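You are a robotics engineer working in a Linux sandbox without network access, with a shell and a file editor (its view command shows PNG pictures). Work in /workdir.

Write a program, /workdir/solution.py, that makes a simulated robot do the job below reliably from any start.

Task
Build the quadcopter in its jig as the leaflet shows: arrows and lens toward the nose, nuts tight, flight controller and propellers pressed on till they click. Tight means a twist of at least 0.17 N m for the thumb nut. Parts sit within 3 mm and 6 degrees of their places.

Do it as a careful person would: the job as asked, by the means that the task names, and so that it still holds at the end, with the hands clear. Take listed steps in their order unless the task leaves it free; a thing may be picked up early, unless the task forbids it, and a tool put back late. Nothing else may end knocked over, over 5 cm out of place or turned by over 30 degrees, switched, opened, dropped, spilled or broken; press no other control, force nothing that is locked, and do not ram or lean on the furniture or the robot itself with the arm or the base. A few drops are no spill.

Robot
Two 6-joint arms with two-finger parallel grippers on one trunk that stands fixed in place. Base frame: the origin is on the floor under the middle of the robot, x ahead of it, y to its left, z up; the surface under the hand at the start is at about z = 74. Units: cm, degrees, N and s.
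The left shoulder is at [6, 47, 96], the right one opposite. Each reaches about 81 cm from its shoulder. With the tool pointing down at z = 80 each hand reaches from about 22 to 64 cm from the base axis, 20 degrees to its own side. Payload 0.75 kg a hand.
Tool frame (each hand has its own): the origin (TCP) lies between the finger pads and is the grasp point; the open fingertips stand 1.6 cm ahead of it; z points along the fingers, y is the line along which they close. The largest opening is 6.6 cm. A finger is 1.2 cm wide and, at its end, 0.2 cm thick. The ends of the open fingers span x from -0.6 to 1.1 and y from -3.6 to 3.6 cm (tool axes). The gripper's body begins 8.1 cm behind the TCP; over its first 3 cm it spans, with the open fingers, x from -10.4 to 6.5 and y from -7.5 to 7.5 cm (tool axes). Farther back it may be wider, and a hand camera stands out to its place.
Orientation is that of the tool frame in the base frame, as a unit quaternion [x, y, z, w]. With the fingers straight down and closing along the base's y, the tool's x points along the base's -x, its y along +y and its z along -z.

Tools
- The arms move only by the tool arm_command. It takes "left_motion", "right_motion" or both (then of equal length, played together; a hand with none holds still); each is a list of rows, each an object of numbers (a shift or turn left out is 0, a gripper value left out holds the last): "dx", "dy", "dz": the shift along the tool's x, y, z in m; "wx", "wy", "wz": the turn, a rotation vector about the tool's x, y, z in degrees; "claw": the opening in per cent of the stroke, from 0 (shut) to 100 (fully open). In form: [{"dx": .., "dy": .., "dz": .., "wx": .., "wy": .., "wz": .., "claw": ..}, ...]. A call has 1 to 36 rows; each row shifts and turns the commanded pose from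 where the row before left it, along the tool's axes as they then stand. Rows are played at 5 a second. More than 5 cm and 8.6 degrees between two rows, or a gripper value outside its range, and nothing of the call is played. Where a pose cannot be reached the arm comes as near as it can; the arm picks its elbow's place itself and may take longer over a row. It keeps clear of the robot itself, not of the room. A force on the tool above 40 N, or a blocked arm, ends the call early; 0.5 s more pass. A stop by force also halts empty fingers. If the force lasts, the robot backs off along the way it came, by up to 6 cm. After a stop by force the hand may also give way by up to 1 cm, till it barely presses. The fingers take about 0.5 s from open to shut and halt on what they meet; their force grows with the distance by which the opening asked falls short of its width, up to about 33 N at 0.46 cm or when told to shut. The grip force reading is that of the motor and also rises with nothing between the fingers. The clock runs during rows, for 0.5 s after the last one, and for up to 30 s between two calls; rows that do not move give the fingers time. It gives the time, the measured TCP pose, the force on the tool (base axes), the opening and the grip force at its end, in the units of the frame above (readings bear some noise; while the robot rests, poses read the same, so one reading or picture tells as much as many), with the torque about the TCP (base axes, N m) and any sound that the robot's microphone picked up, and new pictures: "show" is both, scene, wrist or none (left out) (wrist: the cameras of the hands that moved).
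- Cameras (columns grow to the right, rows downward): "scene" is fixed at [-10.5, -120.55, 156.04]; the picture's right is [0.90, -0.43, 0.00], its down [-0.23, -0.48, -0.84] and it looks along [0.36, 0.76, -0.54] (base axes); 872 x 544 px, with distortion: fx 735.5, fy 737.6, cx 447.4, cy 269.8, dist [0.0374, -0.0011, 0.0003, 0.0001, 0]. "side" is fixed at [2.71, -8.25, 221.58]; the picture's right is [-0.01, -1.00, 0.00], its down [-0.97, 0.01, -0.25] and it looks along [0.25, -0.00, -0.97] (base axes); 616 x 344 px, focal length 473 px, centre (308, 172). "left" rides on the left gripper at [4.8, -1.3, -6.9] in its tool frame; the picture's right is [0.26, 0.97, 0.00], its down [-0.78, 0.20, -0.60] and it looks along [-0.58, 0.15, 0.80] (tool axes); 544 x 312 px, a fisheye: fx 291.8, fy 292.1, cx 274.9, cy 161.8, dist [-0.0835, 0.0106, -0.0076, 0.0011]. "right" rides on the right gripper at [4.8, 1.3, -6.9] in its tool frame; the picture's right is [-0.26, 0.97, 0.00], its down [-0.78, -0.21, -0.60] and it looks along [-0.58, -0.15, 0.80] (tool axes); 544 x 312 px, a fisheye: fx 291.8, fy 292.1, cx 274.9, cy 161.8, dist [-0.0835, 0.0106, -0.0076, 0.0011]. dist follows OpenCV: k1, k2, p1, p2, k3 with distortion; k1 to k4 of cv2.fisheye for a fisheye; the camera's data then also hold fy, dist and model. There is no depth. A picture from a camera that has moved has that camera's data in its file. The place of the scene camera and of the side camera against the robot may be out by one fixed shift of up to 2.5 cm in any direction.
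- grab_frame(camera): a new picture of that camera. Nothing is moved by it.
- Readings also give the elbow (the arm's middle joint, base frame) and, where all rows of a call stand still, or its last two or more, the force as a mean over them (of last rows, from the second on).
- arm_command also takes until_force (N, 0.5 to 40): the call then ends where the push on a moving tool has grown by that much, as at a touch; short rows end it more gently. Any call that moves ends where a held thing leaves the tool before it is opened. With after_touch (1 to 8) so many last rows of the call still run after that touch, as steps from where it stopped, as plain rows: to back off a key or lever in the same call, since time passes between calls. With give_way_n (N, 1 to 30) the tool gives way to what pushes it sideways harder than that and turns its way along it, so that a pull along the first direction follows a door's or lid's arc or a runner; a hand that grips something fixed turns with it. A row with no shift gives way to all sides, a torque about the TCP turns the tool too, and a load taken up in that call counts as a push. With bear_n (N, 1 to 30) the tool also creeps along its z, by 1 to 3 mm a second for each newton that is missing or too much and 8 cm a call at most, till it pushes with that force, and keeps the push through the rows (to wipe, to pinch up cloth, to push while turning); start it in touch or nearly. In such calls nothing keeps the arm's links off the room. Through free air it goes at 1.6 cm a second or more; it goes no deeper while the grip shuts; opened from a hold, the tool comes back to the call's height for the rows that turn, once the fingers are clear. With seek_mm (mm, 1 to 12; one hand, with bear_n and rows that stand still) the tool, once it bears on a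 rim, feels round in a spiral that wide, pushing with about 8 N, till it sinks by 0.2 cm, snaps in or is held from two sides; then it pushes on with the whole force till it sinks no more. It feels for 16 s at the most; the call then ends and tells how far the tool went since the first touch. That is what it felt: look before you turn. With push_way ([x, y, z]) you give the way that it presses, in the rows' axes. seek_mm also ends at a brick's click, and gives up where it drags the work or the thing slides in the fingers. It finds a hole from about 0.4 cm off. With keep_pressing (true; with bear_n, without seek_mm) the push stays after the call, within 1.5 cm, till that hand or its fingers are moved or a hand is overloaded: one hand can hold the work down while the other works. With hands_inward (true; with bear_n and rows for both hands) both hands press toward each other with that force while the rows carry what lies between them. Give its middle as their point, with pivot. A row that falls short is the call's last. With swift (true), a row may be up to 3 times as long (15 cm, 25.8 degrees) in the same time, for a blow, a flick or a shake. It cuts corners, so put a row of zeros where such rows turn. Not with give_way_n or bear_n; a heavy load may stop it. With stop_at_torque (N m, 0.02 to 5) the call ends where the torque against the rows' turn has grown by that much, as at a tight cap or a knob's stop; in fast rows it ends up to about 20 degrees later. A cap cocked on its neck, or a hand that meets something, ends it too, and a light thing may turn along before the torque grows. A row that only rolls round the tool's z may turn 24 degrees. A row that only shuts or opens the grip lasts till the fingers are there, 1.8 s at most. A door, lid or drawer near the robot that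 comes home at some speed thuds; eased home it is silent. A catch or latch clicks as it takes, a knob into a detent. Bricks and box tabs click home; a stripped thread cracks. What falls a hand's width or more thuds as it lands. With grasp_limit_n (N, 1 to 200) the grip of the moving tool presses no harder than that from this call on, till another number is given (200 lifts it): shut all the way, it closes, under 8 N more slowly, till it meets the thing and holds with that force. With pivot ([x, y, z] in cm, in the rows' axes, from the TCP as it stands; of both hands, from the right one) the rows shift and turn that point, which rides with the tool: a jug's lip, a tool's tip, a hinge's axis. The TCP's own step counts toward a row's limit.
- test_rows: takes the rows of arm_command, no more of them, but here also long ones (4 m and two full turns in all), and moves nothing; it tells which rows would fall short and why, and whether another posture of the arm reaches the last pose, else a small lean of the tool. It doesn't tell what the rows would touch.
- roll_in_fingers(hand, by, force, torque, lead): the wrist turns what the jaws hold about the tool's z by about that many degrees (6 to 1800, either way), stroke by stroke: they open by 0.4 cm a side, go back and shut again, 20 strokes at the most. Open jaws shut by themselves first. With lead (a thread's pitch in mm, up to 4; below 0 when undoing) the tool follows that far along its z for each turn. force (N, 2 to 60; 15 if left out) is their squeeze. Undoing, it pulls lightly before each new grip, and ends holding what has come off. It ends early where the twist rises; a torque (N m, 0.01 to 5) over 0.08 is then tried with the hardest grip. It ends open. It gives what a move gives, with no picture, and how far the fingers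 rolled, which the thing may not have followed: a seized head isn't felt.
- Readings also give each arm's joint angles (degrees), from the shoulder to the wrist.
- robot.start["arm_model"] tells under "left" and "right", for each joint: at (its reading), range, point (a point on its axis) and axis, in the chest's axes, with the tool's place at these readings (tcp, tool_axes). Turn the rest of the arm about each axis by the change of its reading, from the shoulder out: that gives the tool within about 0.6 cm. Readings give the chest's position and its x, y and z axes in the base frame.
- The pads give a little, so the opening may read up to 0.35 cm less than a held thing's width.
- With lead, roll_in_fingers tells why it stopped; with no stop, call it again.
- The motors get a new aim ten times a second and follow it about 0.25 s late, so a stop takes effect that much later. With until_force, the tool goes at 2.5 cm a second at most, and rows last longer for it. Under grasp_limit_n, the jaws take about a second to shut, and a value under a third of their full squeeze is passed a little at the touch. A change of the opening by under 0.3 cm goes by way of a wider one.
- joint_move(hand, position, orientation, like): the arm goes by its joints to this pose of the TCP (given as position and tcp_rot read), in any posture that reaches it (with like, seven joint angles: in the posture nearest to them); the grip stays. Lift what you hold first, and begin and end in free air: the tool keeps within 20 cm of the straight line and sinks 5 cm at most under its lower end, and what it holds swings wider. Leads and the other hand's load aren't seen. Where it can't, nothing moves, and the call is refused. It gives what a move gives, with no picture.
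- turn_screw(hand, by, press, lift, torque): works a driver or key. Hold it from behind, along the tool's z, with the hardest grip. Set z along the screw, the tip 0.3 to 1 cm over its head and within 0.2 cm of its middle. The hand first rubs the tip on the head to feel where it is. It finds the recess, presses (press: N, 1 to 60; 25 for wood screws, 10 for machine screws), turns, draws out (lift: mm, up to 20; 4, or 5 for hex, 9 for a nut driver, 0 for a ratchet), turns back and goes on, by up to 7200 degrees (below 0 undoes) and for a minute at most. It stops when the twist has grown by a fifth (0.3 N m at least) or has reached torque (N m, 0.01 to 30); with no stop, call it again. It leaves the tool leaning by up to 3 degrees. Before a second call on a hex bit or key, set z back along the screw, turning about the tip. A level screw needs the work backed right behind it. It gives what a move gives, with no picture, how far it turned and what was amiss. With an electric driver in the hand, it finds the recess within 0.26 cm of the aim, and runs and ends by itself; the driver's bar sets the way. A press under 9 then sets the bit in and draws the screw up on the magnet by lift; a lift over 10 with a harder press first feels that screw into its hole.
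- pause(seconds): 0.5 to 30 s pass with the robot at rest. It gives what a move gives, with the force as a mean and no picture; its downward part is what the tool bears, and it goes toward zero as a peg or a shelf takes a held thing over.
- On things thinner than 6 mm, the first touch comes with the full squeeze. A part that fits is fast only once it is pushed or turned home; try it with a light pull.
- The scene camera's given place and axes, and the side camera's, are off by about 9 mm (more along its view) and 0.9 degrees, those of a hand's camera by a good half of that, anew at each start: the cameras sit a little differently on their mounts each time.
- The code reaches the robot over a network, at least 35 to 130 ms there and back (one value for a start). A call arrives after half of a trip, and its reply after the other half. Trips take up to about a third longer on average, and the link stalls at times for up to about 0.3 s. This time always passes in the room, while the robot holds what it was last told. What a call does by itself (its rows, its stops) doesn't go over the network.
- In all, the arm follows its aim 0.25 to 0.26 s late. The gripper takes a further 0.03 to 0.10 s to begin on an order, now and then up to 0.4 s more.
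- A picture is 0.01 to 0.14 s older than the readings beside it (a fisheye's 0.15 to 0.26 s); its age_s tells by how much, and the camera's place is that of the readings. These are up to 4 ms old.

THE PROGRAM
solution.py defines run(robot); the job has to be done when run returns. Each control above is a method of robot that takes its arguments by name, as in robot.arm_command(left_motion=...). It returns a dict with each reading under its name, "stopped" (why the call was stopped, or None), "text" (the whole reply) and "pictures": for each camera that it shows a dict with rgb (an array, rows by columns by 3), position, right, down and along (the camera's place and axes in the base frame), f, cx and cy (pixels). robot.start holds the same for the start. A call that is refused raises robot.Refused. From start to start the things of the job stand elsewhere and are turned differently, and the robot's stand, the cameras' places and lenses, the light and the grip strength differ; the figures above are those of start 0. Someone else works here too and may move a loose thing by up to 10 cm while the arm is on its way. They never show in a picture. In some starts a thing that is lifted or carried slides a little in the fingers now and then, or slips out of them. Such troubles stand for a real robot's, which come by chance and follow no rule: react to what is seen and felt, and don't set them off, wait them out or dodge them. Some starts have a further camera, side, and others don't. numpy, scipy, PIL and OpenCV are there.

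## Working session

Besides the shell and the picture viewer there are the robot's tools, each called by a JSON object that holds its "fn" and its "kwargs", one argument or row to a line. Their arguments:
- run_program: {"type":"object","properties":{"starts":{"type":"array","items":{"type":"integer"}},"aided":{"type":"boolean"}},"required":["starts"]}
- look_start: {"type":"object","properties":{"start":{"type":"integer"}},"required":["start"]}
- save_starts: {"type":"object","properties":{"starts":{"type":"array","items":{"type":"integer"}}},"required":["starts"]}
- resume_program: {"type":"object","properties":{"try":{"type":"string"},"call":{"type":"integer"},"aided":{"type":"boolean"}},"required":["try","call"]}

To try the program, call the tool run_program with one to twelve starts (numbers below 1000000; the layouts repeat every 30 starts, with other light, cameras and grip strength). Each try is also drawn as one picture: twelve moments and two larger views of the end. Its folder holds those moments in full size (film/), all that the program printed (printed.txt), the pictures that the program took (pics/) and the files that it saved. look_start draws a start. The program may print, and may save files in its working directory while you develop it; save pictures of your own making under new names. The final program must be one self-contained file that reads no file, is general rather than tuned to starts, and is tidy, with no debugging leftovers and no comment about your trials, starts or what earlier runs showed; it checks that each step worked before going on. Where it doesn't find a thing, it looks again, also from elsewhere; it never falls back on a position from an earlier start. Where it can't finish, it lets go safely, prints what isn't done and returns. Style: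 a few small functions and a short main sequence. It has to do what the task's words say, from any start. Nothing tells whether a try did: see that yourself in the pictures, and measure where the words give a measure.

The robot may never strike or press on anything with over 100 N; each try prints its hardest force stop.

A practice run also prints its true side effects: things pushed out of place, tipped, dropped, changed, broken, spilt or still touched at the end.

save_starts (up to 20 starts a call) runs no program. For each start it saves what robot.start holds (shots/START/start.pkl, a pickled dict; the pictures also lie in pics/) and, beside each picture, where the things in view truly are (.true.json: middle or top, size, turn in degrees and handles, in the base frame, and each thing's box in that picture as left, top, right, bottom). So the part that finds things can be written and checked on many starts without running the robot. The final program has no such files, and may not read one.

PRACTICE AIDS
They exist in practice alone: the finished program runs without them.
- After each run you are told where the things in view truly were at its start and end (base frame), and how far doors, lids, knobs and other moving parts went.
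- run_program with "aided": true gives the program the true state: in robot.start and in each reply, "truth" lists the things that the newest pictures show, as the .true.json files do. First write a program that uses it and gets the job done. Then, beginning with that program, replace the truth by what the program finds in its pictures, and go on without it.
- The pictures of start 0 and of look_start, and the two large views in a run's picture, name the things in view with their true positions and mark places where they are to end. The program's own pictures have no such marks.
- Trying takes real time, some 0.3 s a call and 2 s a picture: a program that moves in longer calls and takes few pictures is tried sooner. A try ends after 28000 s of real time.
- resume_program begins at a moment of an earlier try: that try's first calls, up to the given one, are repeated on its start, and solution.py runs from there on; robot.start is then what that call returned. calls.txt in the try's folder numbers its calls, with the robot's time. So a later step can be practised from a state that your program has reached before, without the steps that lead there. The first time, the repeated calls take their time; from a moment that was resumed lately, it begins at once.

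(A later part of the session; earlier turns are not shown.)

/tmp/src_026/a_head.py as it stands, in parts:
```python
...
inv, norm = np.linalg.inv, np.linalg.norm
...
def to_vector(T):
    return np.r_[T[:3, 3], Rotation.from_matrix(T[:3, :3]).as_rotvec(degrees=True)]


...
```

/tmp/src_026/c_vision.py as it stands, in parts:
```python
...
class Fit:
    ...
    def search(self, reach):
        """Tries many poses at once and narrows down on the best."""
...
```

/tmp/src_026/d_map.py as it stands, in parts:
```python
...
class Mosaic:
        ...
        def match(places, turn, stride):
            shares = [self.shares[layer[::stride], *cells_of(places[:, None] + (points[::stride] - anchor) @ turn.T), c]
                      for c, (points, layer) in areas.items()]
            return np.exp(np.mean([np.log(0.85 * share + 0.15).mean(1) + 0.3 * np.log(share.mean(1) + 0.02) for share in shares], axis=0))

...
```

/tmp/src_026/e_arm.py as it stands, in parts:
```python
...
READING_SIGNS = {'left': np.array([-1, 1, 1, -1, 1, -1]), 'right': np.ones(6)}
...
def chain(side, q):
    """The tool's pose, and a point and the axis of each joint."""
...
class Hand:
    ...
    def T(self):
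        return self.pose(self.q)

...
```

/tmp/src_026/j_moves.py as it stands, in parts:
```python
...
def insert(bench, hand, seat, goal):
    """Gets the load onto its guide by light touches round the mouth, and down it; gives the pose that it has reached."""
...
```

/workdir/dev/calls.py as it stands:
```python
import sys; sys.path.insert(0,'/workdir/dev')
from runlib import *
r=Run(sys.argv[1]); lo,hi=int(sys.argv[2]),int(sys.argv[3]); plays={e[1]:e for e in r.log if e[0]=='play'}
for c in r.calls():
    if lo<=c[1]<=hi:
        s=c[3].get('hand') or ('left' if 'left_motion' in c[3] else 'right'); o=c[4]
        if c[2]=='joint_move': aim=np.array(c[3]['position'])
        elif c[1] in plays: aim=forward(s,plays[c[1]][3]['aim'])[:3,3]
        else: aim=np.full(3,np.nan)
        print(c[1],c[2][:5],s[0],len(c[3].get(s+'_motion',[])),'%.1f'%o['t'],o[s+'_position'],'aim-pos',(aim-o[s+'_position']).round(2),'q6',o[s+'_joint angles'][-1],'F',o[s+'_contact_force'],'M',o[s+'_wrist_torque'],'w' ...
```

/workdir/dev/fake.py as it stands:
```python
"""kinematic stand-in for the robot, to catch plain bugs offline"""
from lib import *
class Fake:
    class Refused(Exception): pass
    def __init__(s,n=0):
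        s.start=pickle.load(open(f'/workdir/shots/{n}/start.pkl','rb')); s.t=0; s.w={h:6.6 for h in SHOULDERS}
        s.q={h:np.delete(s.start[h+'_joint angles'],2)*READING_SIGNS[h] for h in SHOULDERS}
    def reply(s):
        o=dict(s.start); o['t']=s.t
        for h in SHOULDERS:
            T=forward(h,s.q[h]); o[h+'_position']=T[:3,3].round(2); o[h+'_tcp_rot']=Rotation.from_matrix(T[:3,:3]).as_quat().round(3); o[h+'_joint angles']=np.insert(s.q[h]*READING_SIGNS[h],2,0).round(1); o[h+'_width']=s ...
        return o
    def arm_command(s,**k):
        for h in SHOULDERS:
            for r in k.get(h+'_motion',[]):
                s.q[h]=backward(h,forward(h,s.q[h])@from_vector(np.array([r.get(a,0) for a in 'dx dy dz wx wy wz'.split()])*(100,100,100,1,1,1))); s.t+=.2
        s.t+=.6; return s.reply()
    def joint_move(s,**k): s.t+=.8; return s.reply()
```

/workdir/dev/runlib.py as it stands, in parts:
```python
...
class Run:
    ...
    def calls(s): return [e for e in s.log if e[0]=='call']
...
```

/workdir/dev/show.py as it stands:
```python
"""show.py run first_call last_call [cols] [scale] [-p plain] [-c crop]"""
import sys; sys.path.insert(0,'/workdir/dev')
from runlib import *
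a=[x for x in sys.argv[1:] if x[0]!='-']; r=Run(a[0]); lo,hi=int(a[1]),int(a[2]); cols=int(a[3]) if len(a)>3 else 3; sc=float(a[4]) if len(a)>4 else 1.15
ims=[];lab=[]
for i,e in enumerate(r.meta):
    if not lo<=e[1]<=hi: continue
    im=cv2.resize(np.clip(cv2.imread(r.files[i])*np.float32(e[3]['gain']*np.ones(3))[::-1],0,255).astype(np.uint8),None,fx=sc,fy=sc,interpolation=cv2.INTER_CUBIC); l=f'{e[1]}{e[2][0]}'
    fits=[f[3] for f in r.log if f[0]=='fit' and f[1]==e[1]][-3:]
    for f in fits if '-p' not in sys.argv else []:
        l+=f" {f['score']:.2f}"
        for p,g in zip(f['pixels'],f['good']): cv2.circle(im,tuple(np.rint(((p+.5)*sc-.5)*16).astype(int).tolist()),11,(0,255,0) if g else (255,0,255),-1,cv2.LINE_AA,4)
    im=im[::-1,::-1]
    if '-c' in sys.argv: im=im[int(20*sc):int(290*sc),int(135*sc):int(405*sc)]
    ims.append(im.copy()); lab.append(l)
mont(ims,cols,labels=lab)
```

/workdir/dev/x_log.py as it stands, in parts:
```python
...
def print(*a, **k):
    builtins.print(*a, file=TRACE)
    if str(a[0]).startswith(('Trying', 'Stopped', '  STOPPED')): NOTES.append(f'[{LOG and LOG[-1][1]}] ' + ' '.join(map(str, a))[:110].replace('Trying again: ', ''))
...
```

View /tmp/a.png

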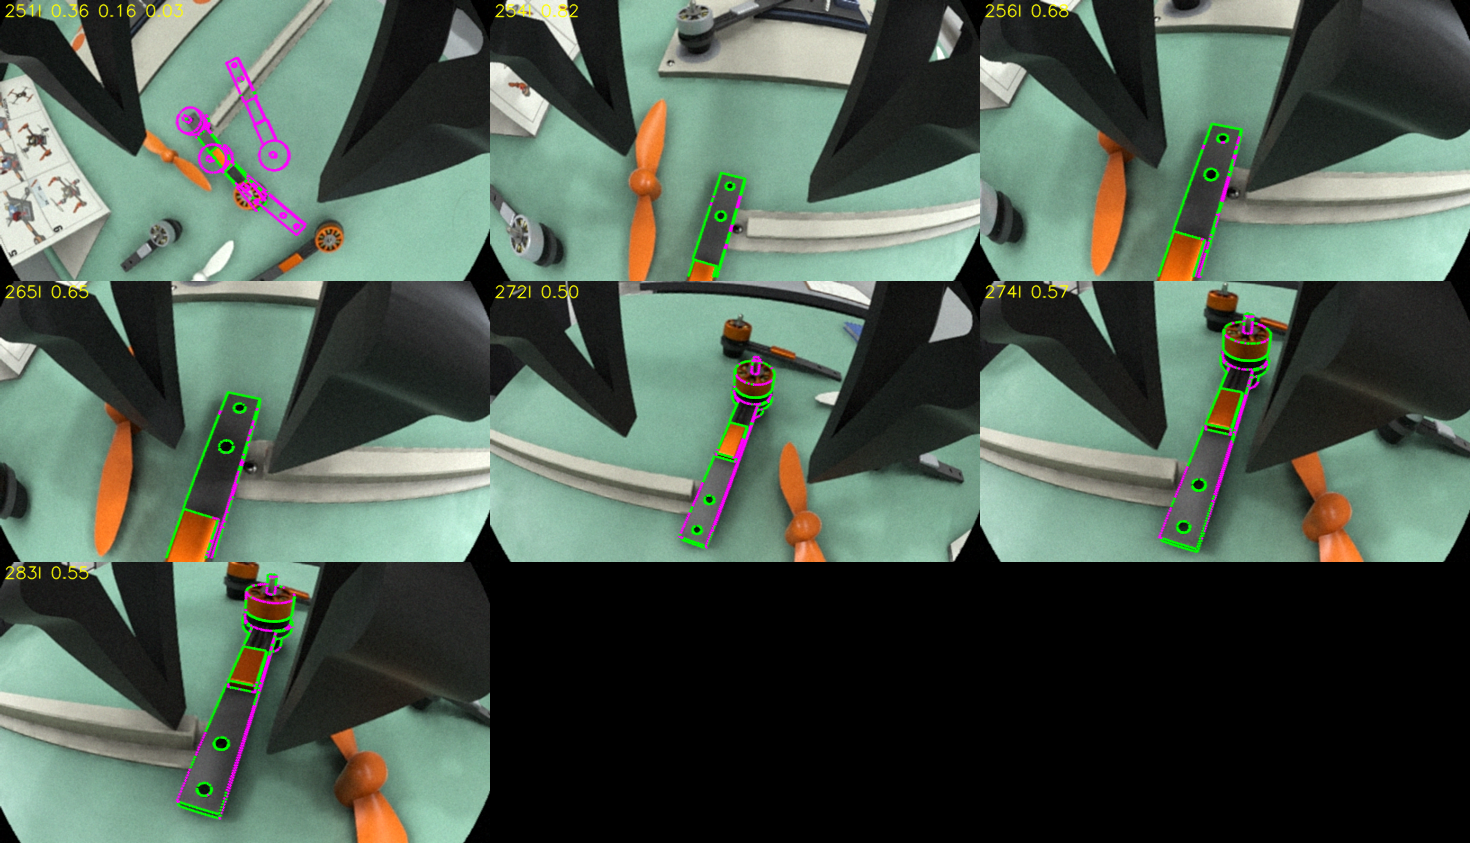

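```bash
cd /workdir && for d in runs/026*; do echo -n "${d:14} "; grep "found" $d/trace.txt | grep "'rail'\|'rack'\|'leaflet'" | head -1 | cut -c1-200; done; python3 - <<'E'
import sys; sys.path.insert(0,'/workdir/dev')
from runlib import *
for d in sorted(glob.glob('runs/026*')):
    r=Run(d[5:]); s=r.points[0][1]; T={t['name']:t['T'] for t in s['things']}
    print(r.start, to_vector(T['jig'])[[0,1,5]].round(1), *[(n,to_vector(inv(T['jig'])@T[n]).round(1).tolist()) for n in ('rail','rack','leaflet') if n in T])
E
```

```text
31    found [('rack', 0.85, [54.7, -15.1, 73.9]), ('leaflet', 0.6, [81.5, 10.2, 87.3]), ('rail', 0.39, [43.9, 34.2, 74.0])] missing []
32    found [('rack', 0.65, [54.7, -15.2, 74.2]), ('leaflet', 0.55, [81.3, 12.2, 87.4]), ('rail', 0.55, [43.8, 34.9, 74.4])] missing []
33    found [('leaflet', 0.9, [73.2, 8.7, 87.3]), ('rack', 0.62, [49.4, -25.6, 74.4]), ('rail', 0.36, [39.2, 24.6, 74.1])] missing []
34    found [('leaflet', 0.74, [70.9, 18.3, 87.5]), ('rack', 0.69, [49.2, -20.2, 74.1]), ('rail', 0.39, [38.2, 29.8, 72.9])] missing []
35    found [('leaflet', 0.87, [77.5, 6.6, 87.3]), ('rack', 0.87, [49.2, -20.6, 74.1]), ('rail', 0.32, [39.8, 30.5, 75.4])] missing []
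39    found [('leaflet', 0.78, [73.1, 7.1, 87.6]), ('rack', 0.59, [53.7, -20.7, 74.2]), ('rail', 0.46, [44.0, 30.5, 75.4])] missing []
43    found [('rack', 0.78, [54.1, -35.5, 74.4]), ('rail', 0.48, [44.2, 14.9, 74.5]), ('leaflet', 0.23, [80.0, -4.2, 87.5])] missing []
50    found [('leaflet', 0.85, [72.6, -7.2, 87.2]), ('rack', 0.55, [49.3, -31.2, 73.8]), ('rail', 0.32, [40.1, 19.3, 74.5])] missing []
52    found [('rack', 0.67, [54.1, -25.3, 74.0]), ('leaflet', 0.67, [77.6, 2.0, 87.4]), ('rail', 0.5, [43.9, 25.2, 74.7])] missing []
55    found [('rack', 0.86, [48.8, -31.1, 74.5]), ('leaflet', 0.73, [77.1, 0.5, 87.4]), ('rail', 0.65, [39.8, 19.1, 74.2])] missing []
57    found [('rack', 0.51, [54.2, -31.0, 74.0]), ('rail', 0.41, [45.3, 20.5, 75.7]), ('leaflet', 0.28, [80.2, -3.3, 87.5])] missing []
59    found [('leaflet', 0.85, [75.8, -2.6, 87.6]), ('rack', 0.74, [50.5, -30.0, 74.1]), ('rail', 0.27, [39.9, 20.1, 75.5])] missing []
31 [50.9 12.3  0.4] ('rail', [-6.9, 21.9, -0.7, -2.1, 1.3, -1.0]) ('rack', [3.6, -27.5, -0.4, 0.1, -0.5, -0.0]) ('leaflet', [23.0, -2.7, 0.4, -0.4, 5.0, 2.0])
32 [50.5 12.3  0.5] ('rail', [-6.5, 22.7, -0.2, 2.8, -0.1, 0.0]) ('rack', [3.9, -27.6, -0.0, -0.0, 1.0, -0.1]) ('leaflet', [24.1, 0.2, 0.1, 1.0, 1.5, -3.2])
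33 [46.1  2.1  0.4] ('rail', [-6.7, 22.6, -0.5, 0.6, 1.7, -1.0]) ('rack', [3.2, -27.7, 0.1, 0.0, -1.0, 0.0]) ('leaflet', [19.8, 7.6, 0.4, 0.4, 4.7, -9.6])
34 [45.4  7.3  0.8] ('rail', [-6.9, 22.6, -1.8, 0.1, -0.1, -0.1]) ('rack', [3.4, -27.6, -0.1, -0.1, -0.2, -0.1]) ('leaflet', [18.3, 11.9, 0.6, 0.4, 4.5, -9.9])
35 [45.8  6.9 -0.4] ('rail', [-6.2, 23.6, 0.8, 1.6, 0.4, -0.1]) ('rack', [3.5, -27.5, -0.2, -0.1, -1.4, 0.0]) ('leaflet', [24.1, 0.0, 0.5, -0.1, 5.1, -1.6])
39 [50.3  6.9 -0. ] ('rail', [-6.3, 23.5, 0.8, 2.1, -0.3, 0.5]) ('rack', [3.4, -27.6, -0.0, -0.3, -0.1, -0.1]) ('leaflet', [15.6, 0.1, 0.5, -0.1, 3.3, 0.2])
43 [50.9 -8.1 -0.1] ('rail', [-6.6, 23.0, -0.1, 0.8, -2.7, 0.6]) ('rack', [3.2, -27.4, 0.1, -0.2, 1.1, 0.1]) ('leaflet', [22.4, 5.0, 0.2, 0.5, 1.6, -8.3])
50 [46.2 -3.4 -0.8] ('rail', [-6.5, 22.6, -0.2, -0.1, -0.0, 0.7]) ('rack', [3.4, -27.7, -0.4, -0.5, -1.7, -0.0]) ('leaflet', [19.0, -3.5, 0.2, -0.2, 4.2, 0.6])
52 [50.5  2.2  0.2] ('rail', [-6.6, 23.0, 0.0, 1.4, -0.2, -0.0]) ('rack', [3.4, -27.5, -0.3, 0.2, 1.0, 0.0]) ('leaflet', [19.6, -0.9, 0.5, -0.4, 4.9, 4.3])
55 [46.3 -3.2 -0.2] ('rail', [-6.6, 22.3, -0.4, 1.0, 1.1, -0.9]) ('rack', [2.6, -27.9, 0.2, 0.4, 1.5, -0.2]) ('leaflet', [23.1, 3.8, 0.7, -0.3, 5.5, -0.9])
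57 [51.  -3.5 -0.7] ('rail', [-6.0, 23.9, 1.1, 1.9, -1.6, 1.1]) ('rack', [3.5, -27.5, -0.2, 0.1, 0.3, 0.1]) ('leaflet', [22.8, 1.1, 0.0, -0.1, -0.0, -4.3])
59 [46.6 -2.9  0.4] ('rail', [-6.5, 23.0, 0.8, -1.6, 1.1, -0.6]) ('rack', [3.7, -27.1, -0.2, 0.2, -1.2, -0.0]) ('leaflet', [21.8, 0.1, 0.7, -0.4, 4.2, -1.8])
```

```bash
cd /workdir && awk '/ready 12/{f=1} f' runs/026_start33/trace.txt | grep -v "lower\|miss \[" | cut -c1-150 | head -64 | awk '!/attempt/ || NR<24'; grep -n "MISHAP" runs/026_start33/trace.txt | cut -c1-100
```

```text
[638] t=896 ready 12
  mount nut [ 56.6 -20. ] 1.2 right 7 [-2.6 -2.6  5.7  0.   0.  30. ]
    see nut 0.65 121 [ 0.18  0.03  0.08  0.04  0.04 -0.  ]
    see nut 0.74 158 [-0.01  0.04  0.02 -0.03 -0.11  0.  ]
    see nut 0.65 187 [-0.1   0.03  0.1  -1.07 -1.59 -0.02]
    opening 2.05 held [-0.08 -0.01  0.1  -1.1  -1.59 -0.04]
    load [0.01, 0.66] 119 [-0.1   0.01 -0.04  0.08 -1.16 -0.01]
[649] t=910 picked nut
    load [0.59, 0.74] 118 [-0.04 -0.02  0.02 -0.27  1.8   0.02]
    jig 0.69 837 [0.04 0.08 0.01 0.07 0.23 0.12]
    load [0.75, 0.76] 117 [-0. -0. -0. -0.  0.  0.]
    jig 0.68 860 [0.04 0.04 0.02 0.09 0.23 0.17]
    load [0.76, 0.78] 117 [ 0. -0.  0. -0.  0.  0.]
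    jig 0.7 871 [0.03 0.07 0.01 0.09 0.24 0.1 ]
   mouth lies deeper by 0.0
   attempt 0 offset [-0.  -0.2] depth 0.26
   strokes right 7 120
    see nut 0.79 166 [ 0.04  0.08  0.08  0.02 -0.01  0.  ]
    stroke z 0.50 [0.05 0.08 0.08] 2.05
    see nut 0.78 165 [-0.02 -0.04  0.01  0.02 -0.01 -0.  ]
    stroke z 0.49 [0.06 0.09 0.06] 2.05
    see nut 0.79 163 [-0.01 -0.   -0.    0.01 -0.    0.  ]
    stroke z 0.46 [0.05 0.03 0.1 ] 2.05
    see nut 0.81 167 [ 0.01  0.01 -0.01  0.01 -0.01  0.  ]
    stroke z 0.43 [0.02 0.06 0.08] 2.05
    see nut 0.79 166 [-0.    0.01  0.    0.01 -0.01 -0.  ]
    stroke z 0.41 [0.06 0.06 0.08] 2.05
    see nut 0.75 167 [ 0.02 -0.   -0.01  0.01 -0.    0.  ]
    stroke z 0.38 [0.   0.07 0.11] 2.05
    see nut 0.79 163 [-0.01 -0.02  0.    0.02 -0.01  0.  ]
    stroke z 0.36 [0.01 0.08 0.08] 2.05
    see nut 0.82 164 [-0.04  0.02 -0.01  0.01 -0.   -0.  ]
    stroke z 0.33 [0.08 0.09 0.08] 2.05
    see nut 0.76 167 [ 0.02 -0.02 -0.    0.01 -0.01  0.  ]
    stroke z 0.30 [0.07 0.05 0.1 ] 2.05
    see nut 0.83 162 [-0.01 -0.    0.01  0.02 -0.    0.  ]
    stroke z 0.29 [0.06 0.06 0.04] 2.05
    see nut 0.75 165 [ 0.01 -0.01  0.01  0.02 -0.   -0.  ]
    stroke z 0.27 [0.06 0.06 0.11] 2.05
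    see nut 0.81 162 [ 0.04 -0.    0.    0.01 -0.   -0.  ]
    stroke z 0.25 [0.06 0.14 0.07] 2.05
    see nut 0.81 162 [-0.    0.01  0.    0.02 -0.   -0.  ]
    stroke z 0.23 [0.06 0.12 0.09] 2.05
    see nut 0.83 163 [-0.03 -0.03 -0.01  0.01 -0.   -0.  ]
    stroke z 0.19 [0.07 0.05 0.09] 2.05
    see nut 0.78 162 [-0.03 -0.03 -0.01  0.02 -0.   -0.  ]
    stroke z 0.16 [0.04 0.05 0.06] 2.05
    see nut 0.81 162 [ 0.   -0.01  0.    0.02 -0.   -0.  ]
    stroke z 0.14 [0.07 0.11 0.04] 2.05
    see nut 0.79 160 [ 0.04  0.02  0.    0.02 -0.    0.  ]
    stroke z 0.12 [0.06 0.05 0.06] 2.05
    see nut 0.79 161 [-0.02  0.03  0.02  0.02 -0.   -0.  ]
    stroke z 0.11 [0.18 0.15 0.16] 2.08
    see nut 0.78 160 [ 0.   -0.01  0.    0.01 -0.    0.  ]
    stroke z 0.09 [0.27 0.12 0.1 ] 2.08
    see nut 0.79 159 [ 0.    0.01  0.01  0.02 -0.   -0.  ]
    stroke z 0.08 [0.31] 2.08
    jig 0.64 894 [ 0.03  0.02 -0.    0.18  0.06  0.07]
   check nut 0.72 162 [-0.03  0.06  0.07 -0.31 -0.13 -0.09]
[908] t=1220 ready 13
  mount nut [ 43.5 -42.2] 2.5 right 13 [   2.6   -2.6    5.7   -0.    -0.  -150. ]
    see nut 0.92 115 [ 0.02  0.18  0.05 -0.09  0.01 -0.  ]
    see nut 0.74 160 [-0.06  0.06  0.13  0.2   0.12  0.  ]
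    see nut 0.71 189 [-0.    0.01  0.06  0.04 -0.52 -0.01]
121:[287] t=444 MISHAP a silver arm slipped out
159:[351] t=537 MISHAP a power board is not where it was
643:[1082] t=1384 MISHAP the nut does not go on
646:[1084] t=1389 MISHAP stopped in row 4 (right hand): the force on the tool passed its limit at 40
818:[1270] t=1580 MISHAP the nut does not go on
826:[1283] t=1600 MISHAP a nut is not where it was put
834:[1403] t=1774 MISHAP a nut is not under the fingers
841:[1433] t=1820 MISHAP a nut is not under the fingers
848:[1460] t=1864 MISHAP a nut is not under the fingers
857:[1493] t=1913 MISHAP a nut is not between the fingers
1026:[1778] t=2232 MISHAP the nut does not go on
1198:[1964] t=2416 MISHAP the nut does not go on
```

```bash
cd /workdir && awk '/ready 13/{f=1} f' runs/026_start33/trace.txt | cut -c1-120 | sed -n 5,50p; python3 dev/calls.py 026_start33 1079 1090 | cut -c1-150;  python3 dev/show.py 026_start33 918 960 4 1.3 -c
```

```text
    miss [ 0.4 -0.9 -0. ]
    see nut 0.71 189 [-0.    0.01  0.06  0.04 -0.52 -0.01]
    opening 2.08 held [-0.03  0.1   0.07  0.17 -0.55  0.2 ]
    load [0.39, 0.47, 0.48] 132 [-0.02  0.01 -0.01 -0.   -0.45  0.02]
[919] t=1233 picked nut
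    load [0.53, 0.56] 131 [-0.  0. -0.  0. -0.  0.]
    jig 0.7 579 [-0.01 -0.02 -0.02  0.11  0.1   0.03]
    lower 0.35 [0.1 0.5 0.1] [1.5, 1.9, 2.0]
    load [0.52, 0.57] 131 [-0.  0. -0.  0.  0.  0.]
    jig 0.67 606 [-0.   -0.02 -0.03  0.09  0.12  0.06]
    lower 0.35 [-0.1  0.1  0.3] [1.3, 0.8, 2.5]
    load [0.57, 0.61] 131 [-0.  0. -0.  0.  0.  0.]
    jig 0.68 607 [-0.01 -0.02 -0.01  0.09  0.11  0.01]
    lower -0.35 [-1.5  3.   2. ] [-0.5, 1.8, 5.6]
    lower -0.60 [-1.6  3.1  4.5] [-9.8, -10.7, 4.7]
   mouth lies deeper by 0.16
    lower -0.37 [0.9 0.9 4. ] [-1.1, -0.8, 4.6]
   attempt 0 offset [ 0.  -0.2] depth -0.03
    lower -0.37 [1.  0.7 3.8] [1.2, 3.2, 8.9]
   attempt 1 offset [-0.2  0. ] depth -0.01
    lower -0.37 [0.5 1.  3.8] [0.0, 0.0, 8.7]
   attempt 2 offset [ 0.  -0.6] depth -0.01
    lower -0.37 [ 0.4 -0.   3.9] [-0.5, 0.5, 7.9]
   attempt 3 offset [0.3 0.3] depth -0.02
    lower -0.37 [0.9 0.4 4.1] [5.1, 5.5, 3.4]
   attempt 4 offset [-0.6 -0.3] depth -0.04
    lower -0.37 [0.2 0.8 4.2] [1.5, 2.3, 10.3]
   attempt 5 offset [ 0.6 -0.6] depth -0.05
    lower -0.37 [ 0.7 -0.1  4.2] [1.2, 2.1, 10.7]
   attempt 6 offset [-0.2  0.6] depth -0.05
    lower -0.37 [0.9 1.  4.2] [3.8, 4.8, 8.9]
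   attempt 7 offset [-0.4 -0.9] depth -0.05
    load [0.45, 0.76] 125 [0.06 0.02 0.01 0.13 0.26 0.02]
    jig 0.47 597 [-0.02  0.03  0.02 -0.02  0.01  0.  ]
    lower 0.35 [-0.  -0.3  3.5] [-5.5, -7.1, 6.1]
    load [0.74, 0.7] 125 [ 0.  0.  0.  0. -0.  0.]
    jig 0.46 600 [ 0.01 -0.01 -0.01 -0.05  0.03  0.06]
    lower 0.35 [-0.9  0.6  4.4] [-0.5, 1.2, 8.0]
    load [0.74, 0.77] 125 [-0. -0. -0.  0. -0.  0.]
    jig 0.48 598 [-0.02  0.01 -0.02 -0.08  0.02  0.04]
    lower -0.35 [-1.7  3.3 12.1] [-2.9, -3.3, 12.8]
   mouth lies deeper by -0.69
    lower -0.37 [-1.6 -0.   3.7] [1.0, 2.3, 12.3]
   attempt 8 offset [1.  0.1] depth 0.0
    lower -0.37 [-0.9 -0.2  3.6] [5.0, 5.5, 5.2]
   attempt 9 offset [-0.7  0.2] depth 0.01
1079 joint r 0 1381.8 [48.07, -0.99, 82.2] aim-pos [-0.09  0.57  3.45] q6 -163.3 F [20.7, 21.1, -9.5] M [-0.09, -0.12, -0.06] w 2.05  
1080 joint r 0 1382.7 [48.11, -0.96, 82.11] aim-pos [0.18 0.45 2.34] q6 -163.1 F [11.9, 11.8, -1.4] M [-0.02, 0.09, 0.04] w 2.05  
1081 joint r 0 1383.6 [48.09, -0.97, 82.23] aim-pos [0.75 0.1  1.9 ] q6 -162.8 F [-9.1, -8.3, -4.1] M [0.13, -0.22, 0.14] w 2.05  
1082 joint r 0 1384.4 [48.18, -0.95, 82.09] aim-pos [0.29 0.12 0.36] q6 -162.6 F [3.1, 3.5, 10.8] M [-0.15, 0.19, 0.07] w 2.05  
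1083 arm_c r 3 1385.8 [47.81, -1.1, 83.35] aim-pos [0.86 0.74 4.5 ] q6 -162.6 F [0.5, 2.1, -9.8] M [-0.02, -0.16, -0.1] w 2.05  
1084 arm_c r 33 1388.6 [45.78, -3.23, 84.11] aim-pos [nan nan nan] q6 -162.4 F [-7.9, -9.7, -5.3] M [-0.15, -0.05, -0.08] w 2.05  stopped in row 4 (ri
1085 arm_c r 3 1390.0 [45.77, -3.19, 85.73] aim-pos [0.21 0.66 3.86] q6 -163.1 F [0.5, 1.8, -9.6] M [-0.12, -0.22, -0.05] w 2.05  
1086 arm_c r 31 1398.1 [30.87, 1.96, 78.56] aim-pos [-0.62  0.18  0.27] q6 60.3 F [-0.3, 0.9, 1.8] M [-0.06, -0.05, 0.06] w 2.05 thud 
1087 joint r 0 1398.9 [30.42, 1.69, 78.05] aim-pos [-0.17  0.45  0.78] q6 60.3 F [1.0, 2.5, 0.8] M [-0.05, -0.01, 0.12] w 2.05  
1088 arm_c r 1 1399.8 [30.41, 1.7, 78.03] aim-pos [-0.16  0.44  0.8 ] q6 60.3 F [1.3, 2.3, 1.1] M [-0.1, -0.01, 0.09] w 2.05  
1089 joint r 0 1400.7 [30.47, 1.71, 76.77] aim-pos [-0.1   0.4   0.62] q6 60.3 F [1.2, 1.0, 1.5] M [0.01, 0.08, 0.04] w 2.05  
1090 joint r 0 1401.6 [30.46, 1.67, 76.04] aim-pos [0.27 0.69 0.89] q6 60.6 F [-6.3, -9.2, 3.0] M [-0.07, 0.01, 0.09] w 2.05  
```

View /tmp/a.png

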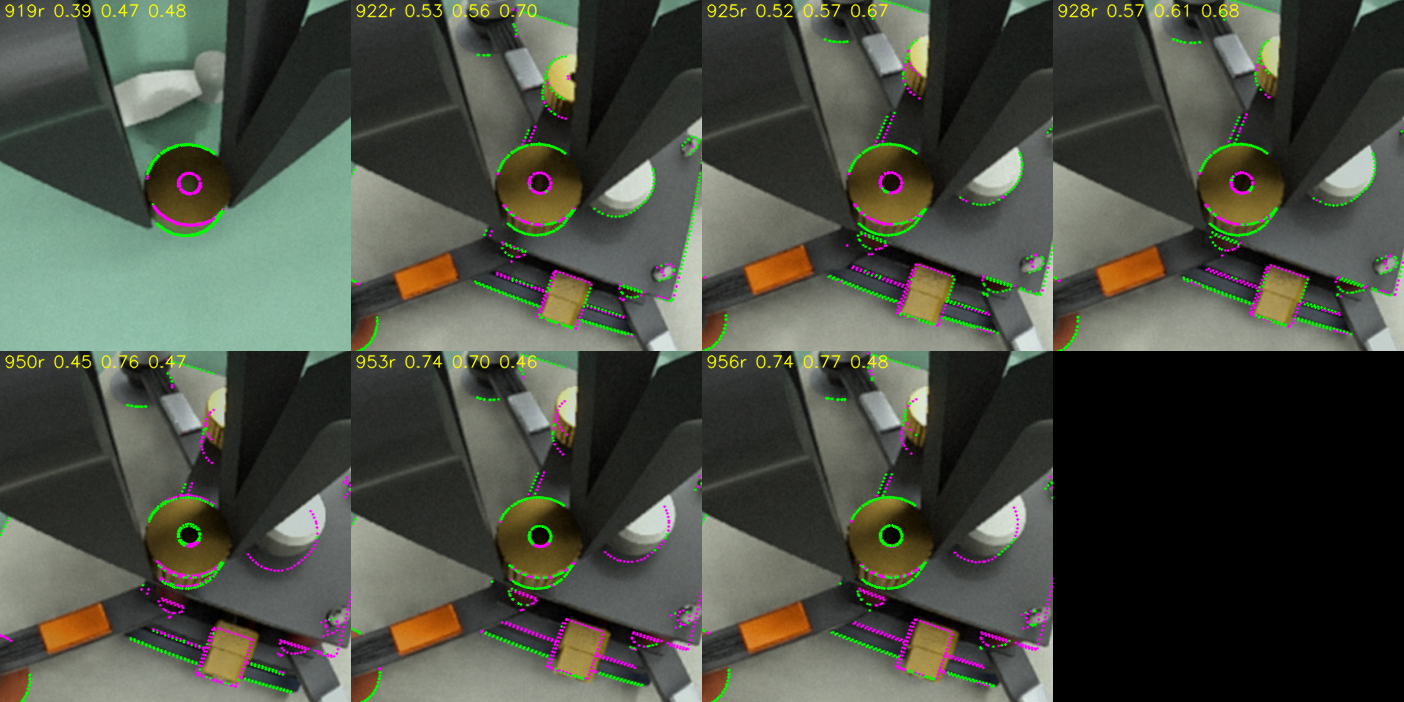

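```bash
cd /workdir && cat > dev/ins.py <<'E'
import sys,glob,re,collections
out=collections.defaultdict(list)
for d in sorted(glob.glob('/workdir/runs/'+sys.argv[1]+'*')):
    name=None; last=''
    for l in open(d+'/trace.txt'):
        if l.startswith('  mount'): m=re.match(r'  mount (.*?) \[.*?\] \S+ (\S+) (\d+)',l); name=m.group(1).split()[-1]; cur=dict(s=d.split('start')[1],tilt=m.group(3),deep=[],n=0,depth=None,lat=[]); out[name].append(cur)
        if not name: continue
        if l.startswith('    lower'): last=[float(x) for x in re.search(r'\[(.*?)\]',l).group(1).split()]
        if 'deeper' in l: cur['deep'].append(float(l.split()[-1])); cur['lat'].append((last[0]**2+last[1]**2)**.5)
        if 'attempt' in l: cur['n']+=1; cur['depth']=float(l.split()[-1])
for k,v in out.items():
    if len(sys.argv)>2 and k not in sys.argv[2:]: continue
    print(k+':',' '.join(f"{c['s']}t{c['tilt']}:{c['deep'][0]:.2f}/{c['lat'][0]:.0f}"+(f"x{c['n']}" if c['n']>1 else '')+(f">{c['depth']:.2f}" if k in('nut','propeller','controller') and c['depth'] is not None else '') for c in v if c['deep']).replace('0.','.'))
E
python3 dev/ins.py 026
```

```text
arm: 31t0:.01/2 32t0:-.02/1 32t0:.01/1 32t7:-.08/1x2 32t7:-.12/1 33t0:.11/1x5 33t19:-.03/2 33t24:.04/2 33t7:-.13/2x3 34t0:-.15/1 34t0:-.09/2x5 34t0:.02/1 34t7:.02/1x5 35t0:.19/1 35t0:.10/2x48 35t0:.02/1x48 35t0:-.08/1x48 35t0:-.09/2x48 35t19:.03/1 35t0:.01/1x2 39t0:-.02/1x7 39t13:.06/1 39t19:.04/1 39t43:.10/1x2 43t24:.12/1 43t29:.07/2x3 43t7:-.05/1x3 43t19:.03/2x2 50t7:-.04/1 50t7:-.25/2x5 50t19:.00/1x3 50t0:.03/2x2 52t7:.07/1x2 52t13:-.05/2 52t24:.03/1 52t39:.04/2 55t7:-.07/2x7 55t24:.02/1x2 55t0:.11/1x3 55t19:-.01/1 57t19:-.01/1 57t7:.02/1x3 57t39:.03/2x4 57t19:.01/2 59t7:.05/2x2 59t0:.02/1 59t19:.07/1x3 59t24:.07/2
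board: 32t0:-.01/1x4 33t7:.02/1 34t7:-.04/2 39t7:.04/2 43t7:-.04/1 50t7:.02/1x3 52t19:.03/1 55t7:-.02/1 57t19:.02/2x3 59t7:-.04/2x2
controller: 32t0:.07/0>.35 33t19:-.01/1x3>.38 34t0:.07/1>.36 39t7:.05/2>.38 43t0:.03/2x3>.35 50t7:.04/1x8>.36 52t34:-.01/1x48>-.00 52t19:.04/2>.33 55t7:.05/2>.37 57t19:.06/2x5>.34 59t7:.01/1>.36
camera: 32t29:.07/2 33t7:.23/1x2 34t7:.24/2x4 39t0:.08/1 43t0:.02/1 50t7:.22/1 52t19:.18/2 55t0:.11/2 57t7:.12/2 59t0:.22/2x3
spacer: 32t39:-.00/2x6 32t46:-.01/2x5 32t0:-.08/1 32t0:-.07/1 33t0:.12/2x2 33t7:-.05/2 33t19:-.05/2 33t29:-.04/3x2 34t19:.07/2 34t24:.06/2x2 34t39:.01/2 34t29:.05/1x2 39t24:.04/1x5 39t29:-.14/2x10 39t34:-.22/3x3 39t39:-.00/2x2 43t0:.07/1x3 43t7:.10/1 43t7:.07/1x2 43t13:.10/1x2 50t0:-.02/1 50t7:.74/2x5 50t7:-.07/2x5 50t13:.03/2x3 52t7:.07/2 52t13:.01/2 52t19:.02/2 52t24:.00/2x5 55t0:-.00/1 55t7:-.01/1 55t7:.03/2 55t13:-.04/1x4 57t7:.08/2x2 57t19:.04/2 57t19:.08/2x8 57t24:.09/2 59t0:.06/0 59t7:-.05/1 59t7:.07/1 59t19:.01/1
plate: 32t46:-.02/2 33t13:.03/1x2 34t29:.02/1 39t34:.02/1 43t7:.02/1x2 50t7:-.00/1x2 52t24:.02/1x2 55t7:.01/1 57t13:-.02/3x2 59t7:.04/2x3
nut: 32t0:-.08/1>.23 32t29:-.07/1>.22 32t39:-.08/2>.24 32t0:-.03/1>.23 33t7:.00/1>.26 33t13:.16/3x48>-.04 33t0:-.65/4x48>.06 33t0:-.15/1x48>-.02 33t0:-.22/2x48>-.44 39t13:-.16/2x11>.17 39t24:-.03/1x4>.24 39t34:-.02/3>.23 39t34:-.07/2>.22 43t0:.03/1>.23 43t7:-.03/2x2>.25 43t7:.01/1>.23 43t13:-.01/1>.21 50t0:-.01/1x2>.26 50t7:.01/1>.22 50t7:.11/1x9>.23 50t13:-.05/0x5>.23 52t7:.05/1>.22 52t13:-.04/1x2>.25 52t24:-.06/2>.23 52t34:.14/2x10>.23 55t0:-.05/1>.27 55t7:-.03/1x2>.23 55t7:-.03/1>.22 55t13:-.03/1>.26 57t0:.01/1x3>.25 57t13:-.02/1>.23 57t13:-.02/2>.23 57t24:.04/2x2>.20 59t0:.02/1x2>.25 59t7:.00/0x2>.24 59t7:-.05/1>.25 59t19:.13/1>.23
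propeller: 32t19:-.19/2x10>.93 32t13:-.14/3>.92 32t46:.00/2x21>.98 32t24:-.14/2>.95 43t0:-.28/2>.97 43t0:-.16/2x2>.93 43t39:-.06/1x48>-.00 43t43:-.02/2x10>.89 43t13:-.18/2x2>.95 50t0:-.29/2>.96 50t7:-.20/1>.96 50t19:-.21/2x8>.96 50t24:-.22/1>.96 52t13:-.27/2>.96 52t19:-.12/3x48>-.14 52t19:-.18/3x5>.97 52t24:-.12/1x8>.88 52t0:-.28/2x10>.93 55t7:-.12/1x13>.95 55t19:-.13/1x2>.99 55t29:-.16/1>.98 55t0:-.22/2x2>.96 57t0:-.24/2>.96 57t0:-.16/2>.94 57t19:-.11/2x5>.89 57t29:-.14/1x10>.95 59t0:-.27/2>.95 59t0:-.26/2>.91 59t24:-.25/2x20>.92 59t7:-.16/1x10>.95
```

```bash
cd /workdir && grep -v "lower\|miss \[" runs/026_start34/trace.txt | cut -c1-140 | awk '/ready 12/{f=1} f' | head -22; for s in 34 55 59; do grep -B1 -A0 -i "refus" runs/026_start$s/calls.txt | cut -c1-260 | head -4; done; tail -3 runs/026_start34/calls.txt | cut -c1-300; grep -B6 "no way there" runs/026_start55/trace.txt runs/026_start59/trace.txt -h | cut -c1-120 | head -24
```

```text
[823] t=1091 ready 12
  mount nut [ 24.7 -12.8] 2.2 left 13 [ 2.6  2.6  5.7  0.   0.  -0. ]
    see nut 0.86 109 [0.12 0.17 0.09 0.17 0.08 0.  ]
    see nut 0.63 148 [-0.01 -0.03  0.17  0.12  0.05  0.01]
Trying again: it found no way there; nothing moved
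[831] t=1108 MISHAP it found no way there; nothing moved
[834] t=1112 ready 12
  mount nut [ 24.8 -12.6] 2.7 left 13 [ 2.6  2.6  5.7  0.   0.  -0. ]
    see nut 0.83 115 [ 0.06 -0.23  0.15 -0.22 -0.09  0.  ]
    see nut 0.77 138 [ 0.    0.03  0.07 -0.01  0.12 -0.  ]
Trying again: it found no way there; nothing moved
[840] t=1119 MISHAP it found no way there; nothing moved
[843] t=1123 ready 12
  mount nut [ 24.8 -12.8] 2.4 left 13 [ 2.6  2.6  5.7  0.   0.  -0. ]
    see nut 0.89 109 [-0.04  0.15 -0.02  0.07  0.03  0.  ]
    see nut 0.62 146 [ 0.03 -0.05 -0.01  0.01 -0.15 -0.  ]
Trying again: it found no way there; nothing moved
[849] t=1130 MISHAP it found no way there; nothing moved
[852] t=1134 ready 12
  mount nut [ 24.8 -12.7] 2.2 left 13 [ 2.6  2.6  5.7  0.   0.  30. ]
    see nut 0.91 107 [-0.12  0.01  0.01  0.05  0.11 -0.  ]
    see nut 0.93 132 [-0.01  0.   -0.02 -0.09 -0.    0.  ]
856 1141.0 s arm_command
857 1141.7 s arm_command
858 1142.6 s joint_move
    see white propeller 0.81 298 [ 0.44 -0.09  0.16 -0.27  0.84 -0.68]
    see white propeller 0.8 289 [ 0.04  0.04  0.05  0.61 -0.04  0.14]
    miss [0.6 0.6 1.3]
    see white propeller 0.59 420 [-0.01  0.01 -0.05  0.31  0.03 -0.38]
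    opening 1.49 held [-0.09  0.14 -0.09  0.65  0.37 -0.17]
    load [0.13, 0.52, 0.54] 229 [0.12 0.03 0.06 0.12 3.25 0.9 ]
Trying again: it found no way there; nothing moved
[162] t=274 MISHAP it found no way there; nothing moved
--
    see flight controller 0.92 226 [ 0.06  0.05  0.14  0.33 -0.24  0.23]
    see flight controller 0.84 334 [-0.02 -0.05  0.05  0.38 -0.13 -0.07]
    miss [-0.7  0.4  0.1]
    see flight controller 0.85 304 [ 0.   -0.02  0.02 -0.23 -0.09 -0.17]
    opening 3.52 held [ 0.1  -0.01  0.05  0.16 -0.25 -0.38]
    load [0.75, 0.84] 222 [ 0.    0.01  0.04 -0.07  1.48  0.26]
Trying again: it found no way there; nothing moved
[227] t=376 MISHAP it found no way there; nothing moved
    load [0.8, 0.89] 223 [ 0. -0.  0.  0.  0. -0.]
    lower 0.20 [-0.5 -0.9 -0.4] [-0.3, -6.4, 2.4]
    lower -0.15 [-0.2  0.   0.1] [-1.4, -5.1, 2.9]
Trying again: it found no way there; nothing moved
[234] t=382 MISHAP it found no way there; nothing moved
    load [0.82, 0.9] 223 [ 0. -0.  0.  0. -0. -0.]
    lower 0.20 [-0.3 -0.3 -0.9] [-1.3, -5.1, 2.4]
```

```bash
cd /workdir && python3 - <<'E'
import sys; sys.path.insert(0,'/workdir/dev')
from runlib import *
for s,ns in ((34,(831,840,849,858)),(55,(162,)),(59,(227,234,241,248,255,256))):
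    r=Run(f'026_start{s}')
    for c in r.calls():
        if c[1] in ns:
            o=c[4]; print(s,c[1],c[2],'L',o['left_position'],o['left_joint angles'],o['left_elbow'],'R',o['right_position'],o['right_joint angles'])
# all successful joint moves: distribution near the trunk
pts=[]
for d in glob.glob('runs/026*'):
    r=Run(d[5:])
    for c in r.calls():
        if c[2]=='joint_move':
            h=c[3]['hand']; q=np.delete(c[3]['like'],2)*READING_SIGNS[h]; w=chain(h,q)[1][3]; sg=1 if h=='left' else -1
            pts.append((r.start,sg,*np.round(c[3]['position']),*w.round(),*(q*(sg,1,1,sg,1,sg)).round()))
pts=np.array(pts); print('most inward turret'); 
u=pts[np.argsort(pts[:,8])]; print(np.unique(u[:60,[0,1,2,3,4,5,6,7,8,9]]//[1,1,3,3,3,3,3,3,2,2]*[1,1,3,3,3,3,3,3,2,2],axis=0)); print(pts[:,8:].min(0),pts[:,8:].max(0))
E
grep -v "lower\|miss \[" runs/026_start59/trace.txt | cut -c1-140 | awk '/MISHAP/{f=1} f' | sed -n 8,24p
```

```text
34 831 joint_move L [24.08, -13.44, 76.98] [72.9, 61.6, 0.0, 45.4, 1.7, 58.0, 161.3] [14.6, 19.11, 105.02] R [32.94, -66.21, 104.77] [-35.4, -15.3, 0.0, 110.1, -0.2, 69.7, -1.7]
34 840 joint_move L [24.18, -14.15, 77.4] [74.1, 62.7, 0.0, 42.6, -2.5, 58.9, -0.8] [14.0, 18.71, 104.5] R [32.89, -66.21, 104.77] [-35.4, -15.4, 0.0, 110.1, -0.2, 69.7, -1.7]
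34 849 joint_move L [24.46, -13.5, 77.17] [71.6, 63.5, 0.0, 41.1, 5.2, 61.9, 144.4] [15.29, 19.01, 104.1] R [32.86, -66.22, 104.8] [-35.5, -15.4, 0.0, 110.2, -0.2, 69.7, -1.8]
34 858 joint_move L [23.49, -13.79, 77.35] [76.8, 62.3, 0.0, 43.7, -10.6, 59.7, -145.1] [12.68, 18.4, 104.7] R [32.83, -66.22, 104.82] [-35.5, -15.5, 0.0, 110.2, -0.2, 69.7, -1.8]
55 162 arm_command L [27.35, 1.44, 82.37] [76.9, 29.8, 0.0, 115.3, -105.6, 32.8, 113.5] [10.59, 27.51, 119.08] R [32.88, -66.2, 104.85] [-33.2, -15.3, 0.0, 110.0, -4.0, 69.9, 2.7]
59 227 arm_command L [32.98, 66.42, 105.11] [-33.2, -15.3, 0.0, 109.6, -4.4, 69.9, -0.8] [4.21, 45.79, 126.5] R [27.03, 1.23, 82.19] [80.8, 37.7, 0.0, 93.3, -61.0, 48.3, 107.4]
59 234 joint_move L [32.98, 66.42, 105.12] [-33.3, -15.3, 0.0, 109.6, -4.4, 69.9, -0.8] [4.21, 45.79, 126.5] R [28.87, -1.03, 75.87] [79.1, 48.2, 0.0, 87.3, -58.3, 54.2, 118.1]
59 241 joint_move L [32.96, 66.39, 105.12] [-33.3, -15.3, 0.0, 109.6, -4.4, 69.9, -0.8] [4.21, 45.79, 126.5] R [28.87, -1.05, 75.87] [79.1, 48.2, 0.0, 87.4, -58.4, 54.2, 117.9]
59 248 joint_move L [32.96, 66.39, 105.13] [-33.3, -15.3, 0.0, 109.6, -4.4, 69.9, -0.8] [4.21, 45.79, 126.5] R [28.92, -1.07, 75.85] [79.1, 48.3, 0.0, 87.2, -58.2, 54.4, 117.8]
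59 255 joint_move L [32.96, 66.39, 105.13] [-33.3, -15.4, 0.0, 109.6, -4.4, 69.9, -0.8] [4.21, 45.79, 126.5] R [29.0, -1.06, 75.91] [78.7, 47.9, 0.0, 87.0, -56.7, 53.9, 116.4]
59 256 joint_move L [32.96, 66.39, 105.13] [-33.3, -15.4, 0.0, 109.6, -4.4, 69.9, -0.8] [4.21, 45.79, 126.5] R [29.03, -0.98, 75.91] [78.6, 47.9, 0.0, 87.0, -57.0, 53.7, 117.0]
most inward turret
[[  31.   -1.   24.    3.   93.    6.   -6.   99.  -88.   26.]
 [  31.   -1.   33.    6.  102.   18.    6.  117.  -78.   48.]
 [  31.    1.   24.    9.   96.    9.    3.  108.  -86.   18.]
 [  32.   -1.   24.    3.   93.    6.   -6.   99.  -88.   26.]
 [  32.   -1.   33.    9.   75.   18.    6.   90.  -78.   64.]
 [  32.   -1.   33.    9.   78.   18.    6.   90.  -78.   62.]
 [  32.   -1.   33.    9.   78.   18.    6.   93.  -78.   60.]
 [  32.   -1.   33.    9.   78.   18.    6.   93.  -78.   62.]
 [  32.   -1.   33.    9.  102.   18.    6.  114.  -78.   46.]
 [  32.    1.   24.    9.   96.    9.    3.  108.  -86.   18.]
 [  33.   -1.   18.   -3.   96.    0.   -6.  102.  -98.   26.]
 [  33.    1.   24.   -3.   93.   18.   -3.  114.  -78.   34.]
 [  33.    1.   24.   -3.   96.   12.    0.  114.  -80.   24.]
 [  33.    1.   24.   -3.   96.   18.   -3.  114.  -76.   34.]
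 [  33.    1.   24.    9.   96.   15.    9.  111.  -78.    6.]
 [  33.    1.   27.   -3.   96.   15.    0.  114.  -78.   26.]
 [  33.    1.   27.    0.   90.   12.   -3.   99.  -82.   36.]
 [  34.   -1.   18.    0.   96.    0.   -3.  102.  -96.   30.]
 [  34.    1.   21.  -15.   84.   18.   -9.  102.  -78.   52.]
 [  34.    1.   24.  -15.   78.   18.  -12.   96.  -76.   62.]
 [  34.    1.   30.    3.   90.   12.    0.   99.  -80.   30.]
 [  35.   -1.   21.    0.   96.    3.    3.  108.  -92.   32.]
 [  35.    1.   21.    0.   93.   15.    9.  111.  -76.   10.]
 [  35.    1.   21.    3.   93.   15.    3.  111.  -78.   18.]
 [  35.    1.   21.    9.   93.   12.   15.  111.  -78.    2.]
 [  35.    1.   30.    6.   87.   12.    3.   99.  -80.   30.]
 [  39.   -1.   24.    0.   93.    6.    0.  102.  -90.   34.]
 [  39.    1.   24.    0.   93.   15.    3.  111.  -76.   18.]
 [  43.    1.   24.   -3.   96.    6.   -3.  102.  -90.   34.]
 [  50.   -1.   18.   -6.   96.   -0.   -9.  102. -100.   20.]
 [  50.    1.   21.    3.   96.    6.   -3.  108.  -88.   28.]
 [  52.   -1.   24.   -3.   96.    6.   -3.  102.  -90.   30.]
 [  52.    1.   24.    3.   96.    9.   -3.  108.  -86.   28.]
 [  55.   -1.   27.   -6.   90.   12.   -3.   99.  -82.   32.]
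 [  55.    1.   21.    0.   96.    3.   -3.  108.  -92.   30.]
 [  57.   -1.   21.  -15.   93.   12.  -21.  111.  -78.   -6.]
 [  57.   -1.   24.   -6.   93.    6.   -6.  102.  -92.   26.]
 [  57.    1.   24.    0.   96.    9.   -6.  108.  -84.   34.]
 [  59.   -1.   21.   -9.   96.    6.   -3.  108.  -90.   22.]
 [  59.   -1.   27.   -3.   75.   15.   -0.   90.  -80.   46.]
 [  59.   -1.   27.   -3.   75.   15.   -0.   90.  -80.   48.]
 [  59.   -1.   27.   -3.   78.   15.   -0.   90.  -78.   46.]
 [  59.   -1.   27.   -3.   78.   15.   -0.   93.  -80.   42.]
 [  59.   -1.   27.   -3.   78.   15.   -0.   93.  -80.   44.]
 [  59.   -1.   27.   -0.   75.   15.   -0.   90.  -80.   46.]
 [  59.   -1.   27.   -0.   75.   15.   -0.   90.  -80.   48.]
 [  59.   -1.   27.   -0.   78.   15.   -0.   90.  -80.   46.]
 [  59.   -1.   27.   -0.   78.   15.   -0.   93.  -80.   42.]
 [  59.    1.   18.    0.   96.    3.   -3.  108.  -94.   28.]]
[ -99.  -52.   28. -128.   10. -168.] [ 67.  69. 160. 128. 110. 167.]
    load [0.82, 0.9] 223 [ 0. -0.  0.  0.  0. -0.]
Trying again: it found no way there; nothing moved
[248] t=395 MISHAP it found no way there; nothing moved
    load [0.72, 0.93] 244 [ 0.01  0.01 -0.01 -0.11 -1.41 -0.15]
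    see flight controller 0.86 286 [-0.03 -0.08 -0.07 -0.23 -0.35  0.02]
   found [('flight controller', 0.7, [30.0, 0.1, 74.5]), ('white propeller', 0.68, [67.5, 27.0, 75.3]), ('orange propeller', 0.68, [71.1, -3
[355] t=531 ready 0
  mount orange arm [42.2  5.5] 3.8 left 7 [ -2.6   2.6   2.1   0.    0.  135. ]
    see orange arm 0.89 259 [ 0.02  0.03  0.2  -1.25  0.14  0.18]
    see orange arm 0.84 364 [-0.01 -0.01 -0.07  0.52  0.3  -0.05]
    see orange arm 0.65 465 [-0.06  0.   -0.01 -0.82 -0.53  0.15]
    opening 1.34 held [-0.08 -0.09  0.09 -1.   -0.21  0.14]
    load [0.52, 0.65] 326 [ 0.04 -0.01 -0.05  0.2  -0.07  0.77]
[366] t=562 picked orange arm
    load [0.71, 0.75] 254 [-0.  0. -0.  0.  0.  0.]
    jig 0.8 797 [ 0.03  0.02  0.03  0.29 -0.14  0.13]
    load [0.72, 0.75] 247 [-0.  0. -0.  0.  0.  0.]
```

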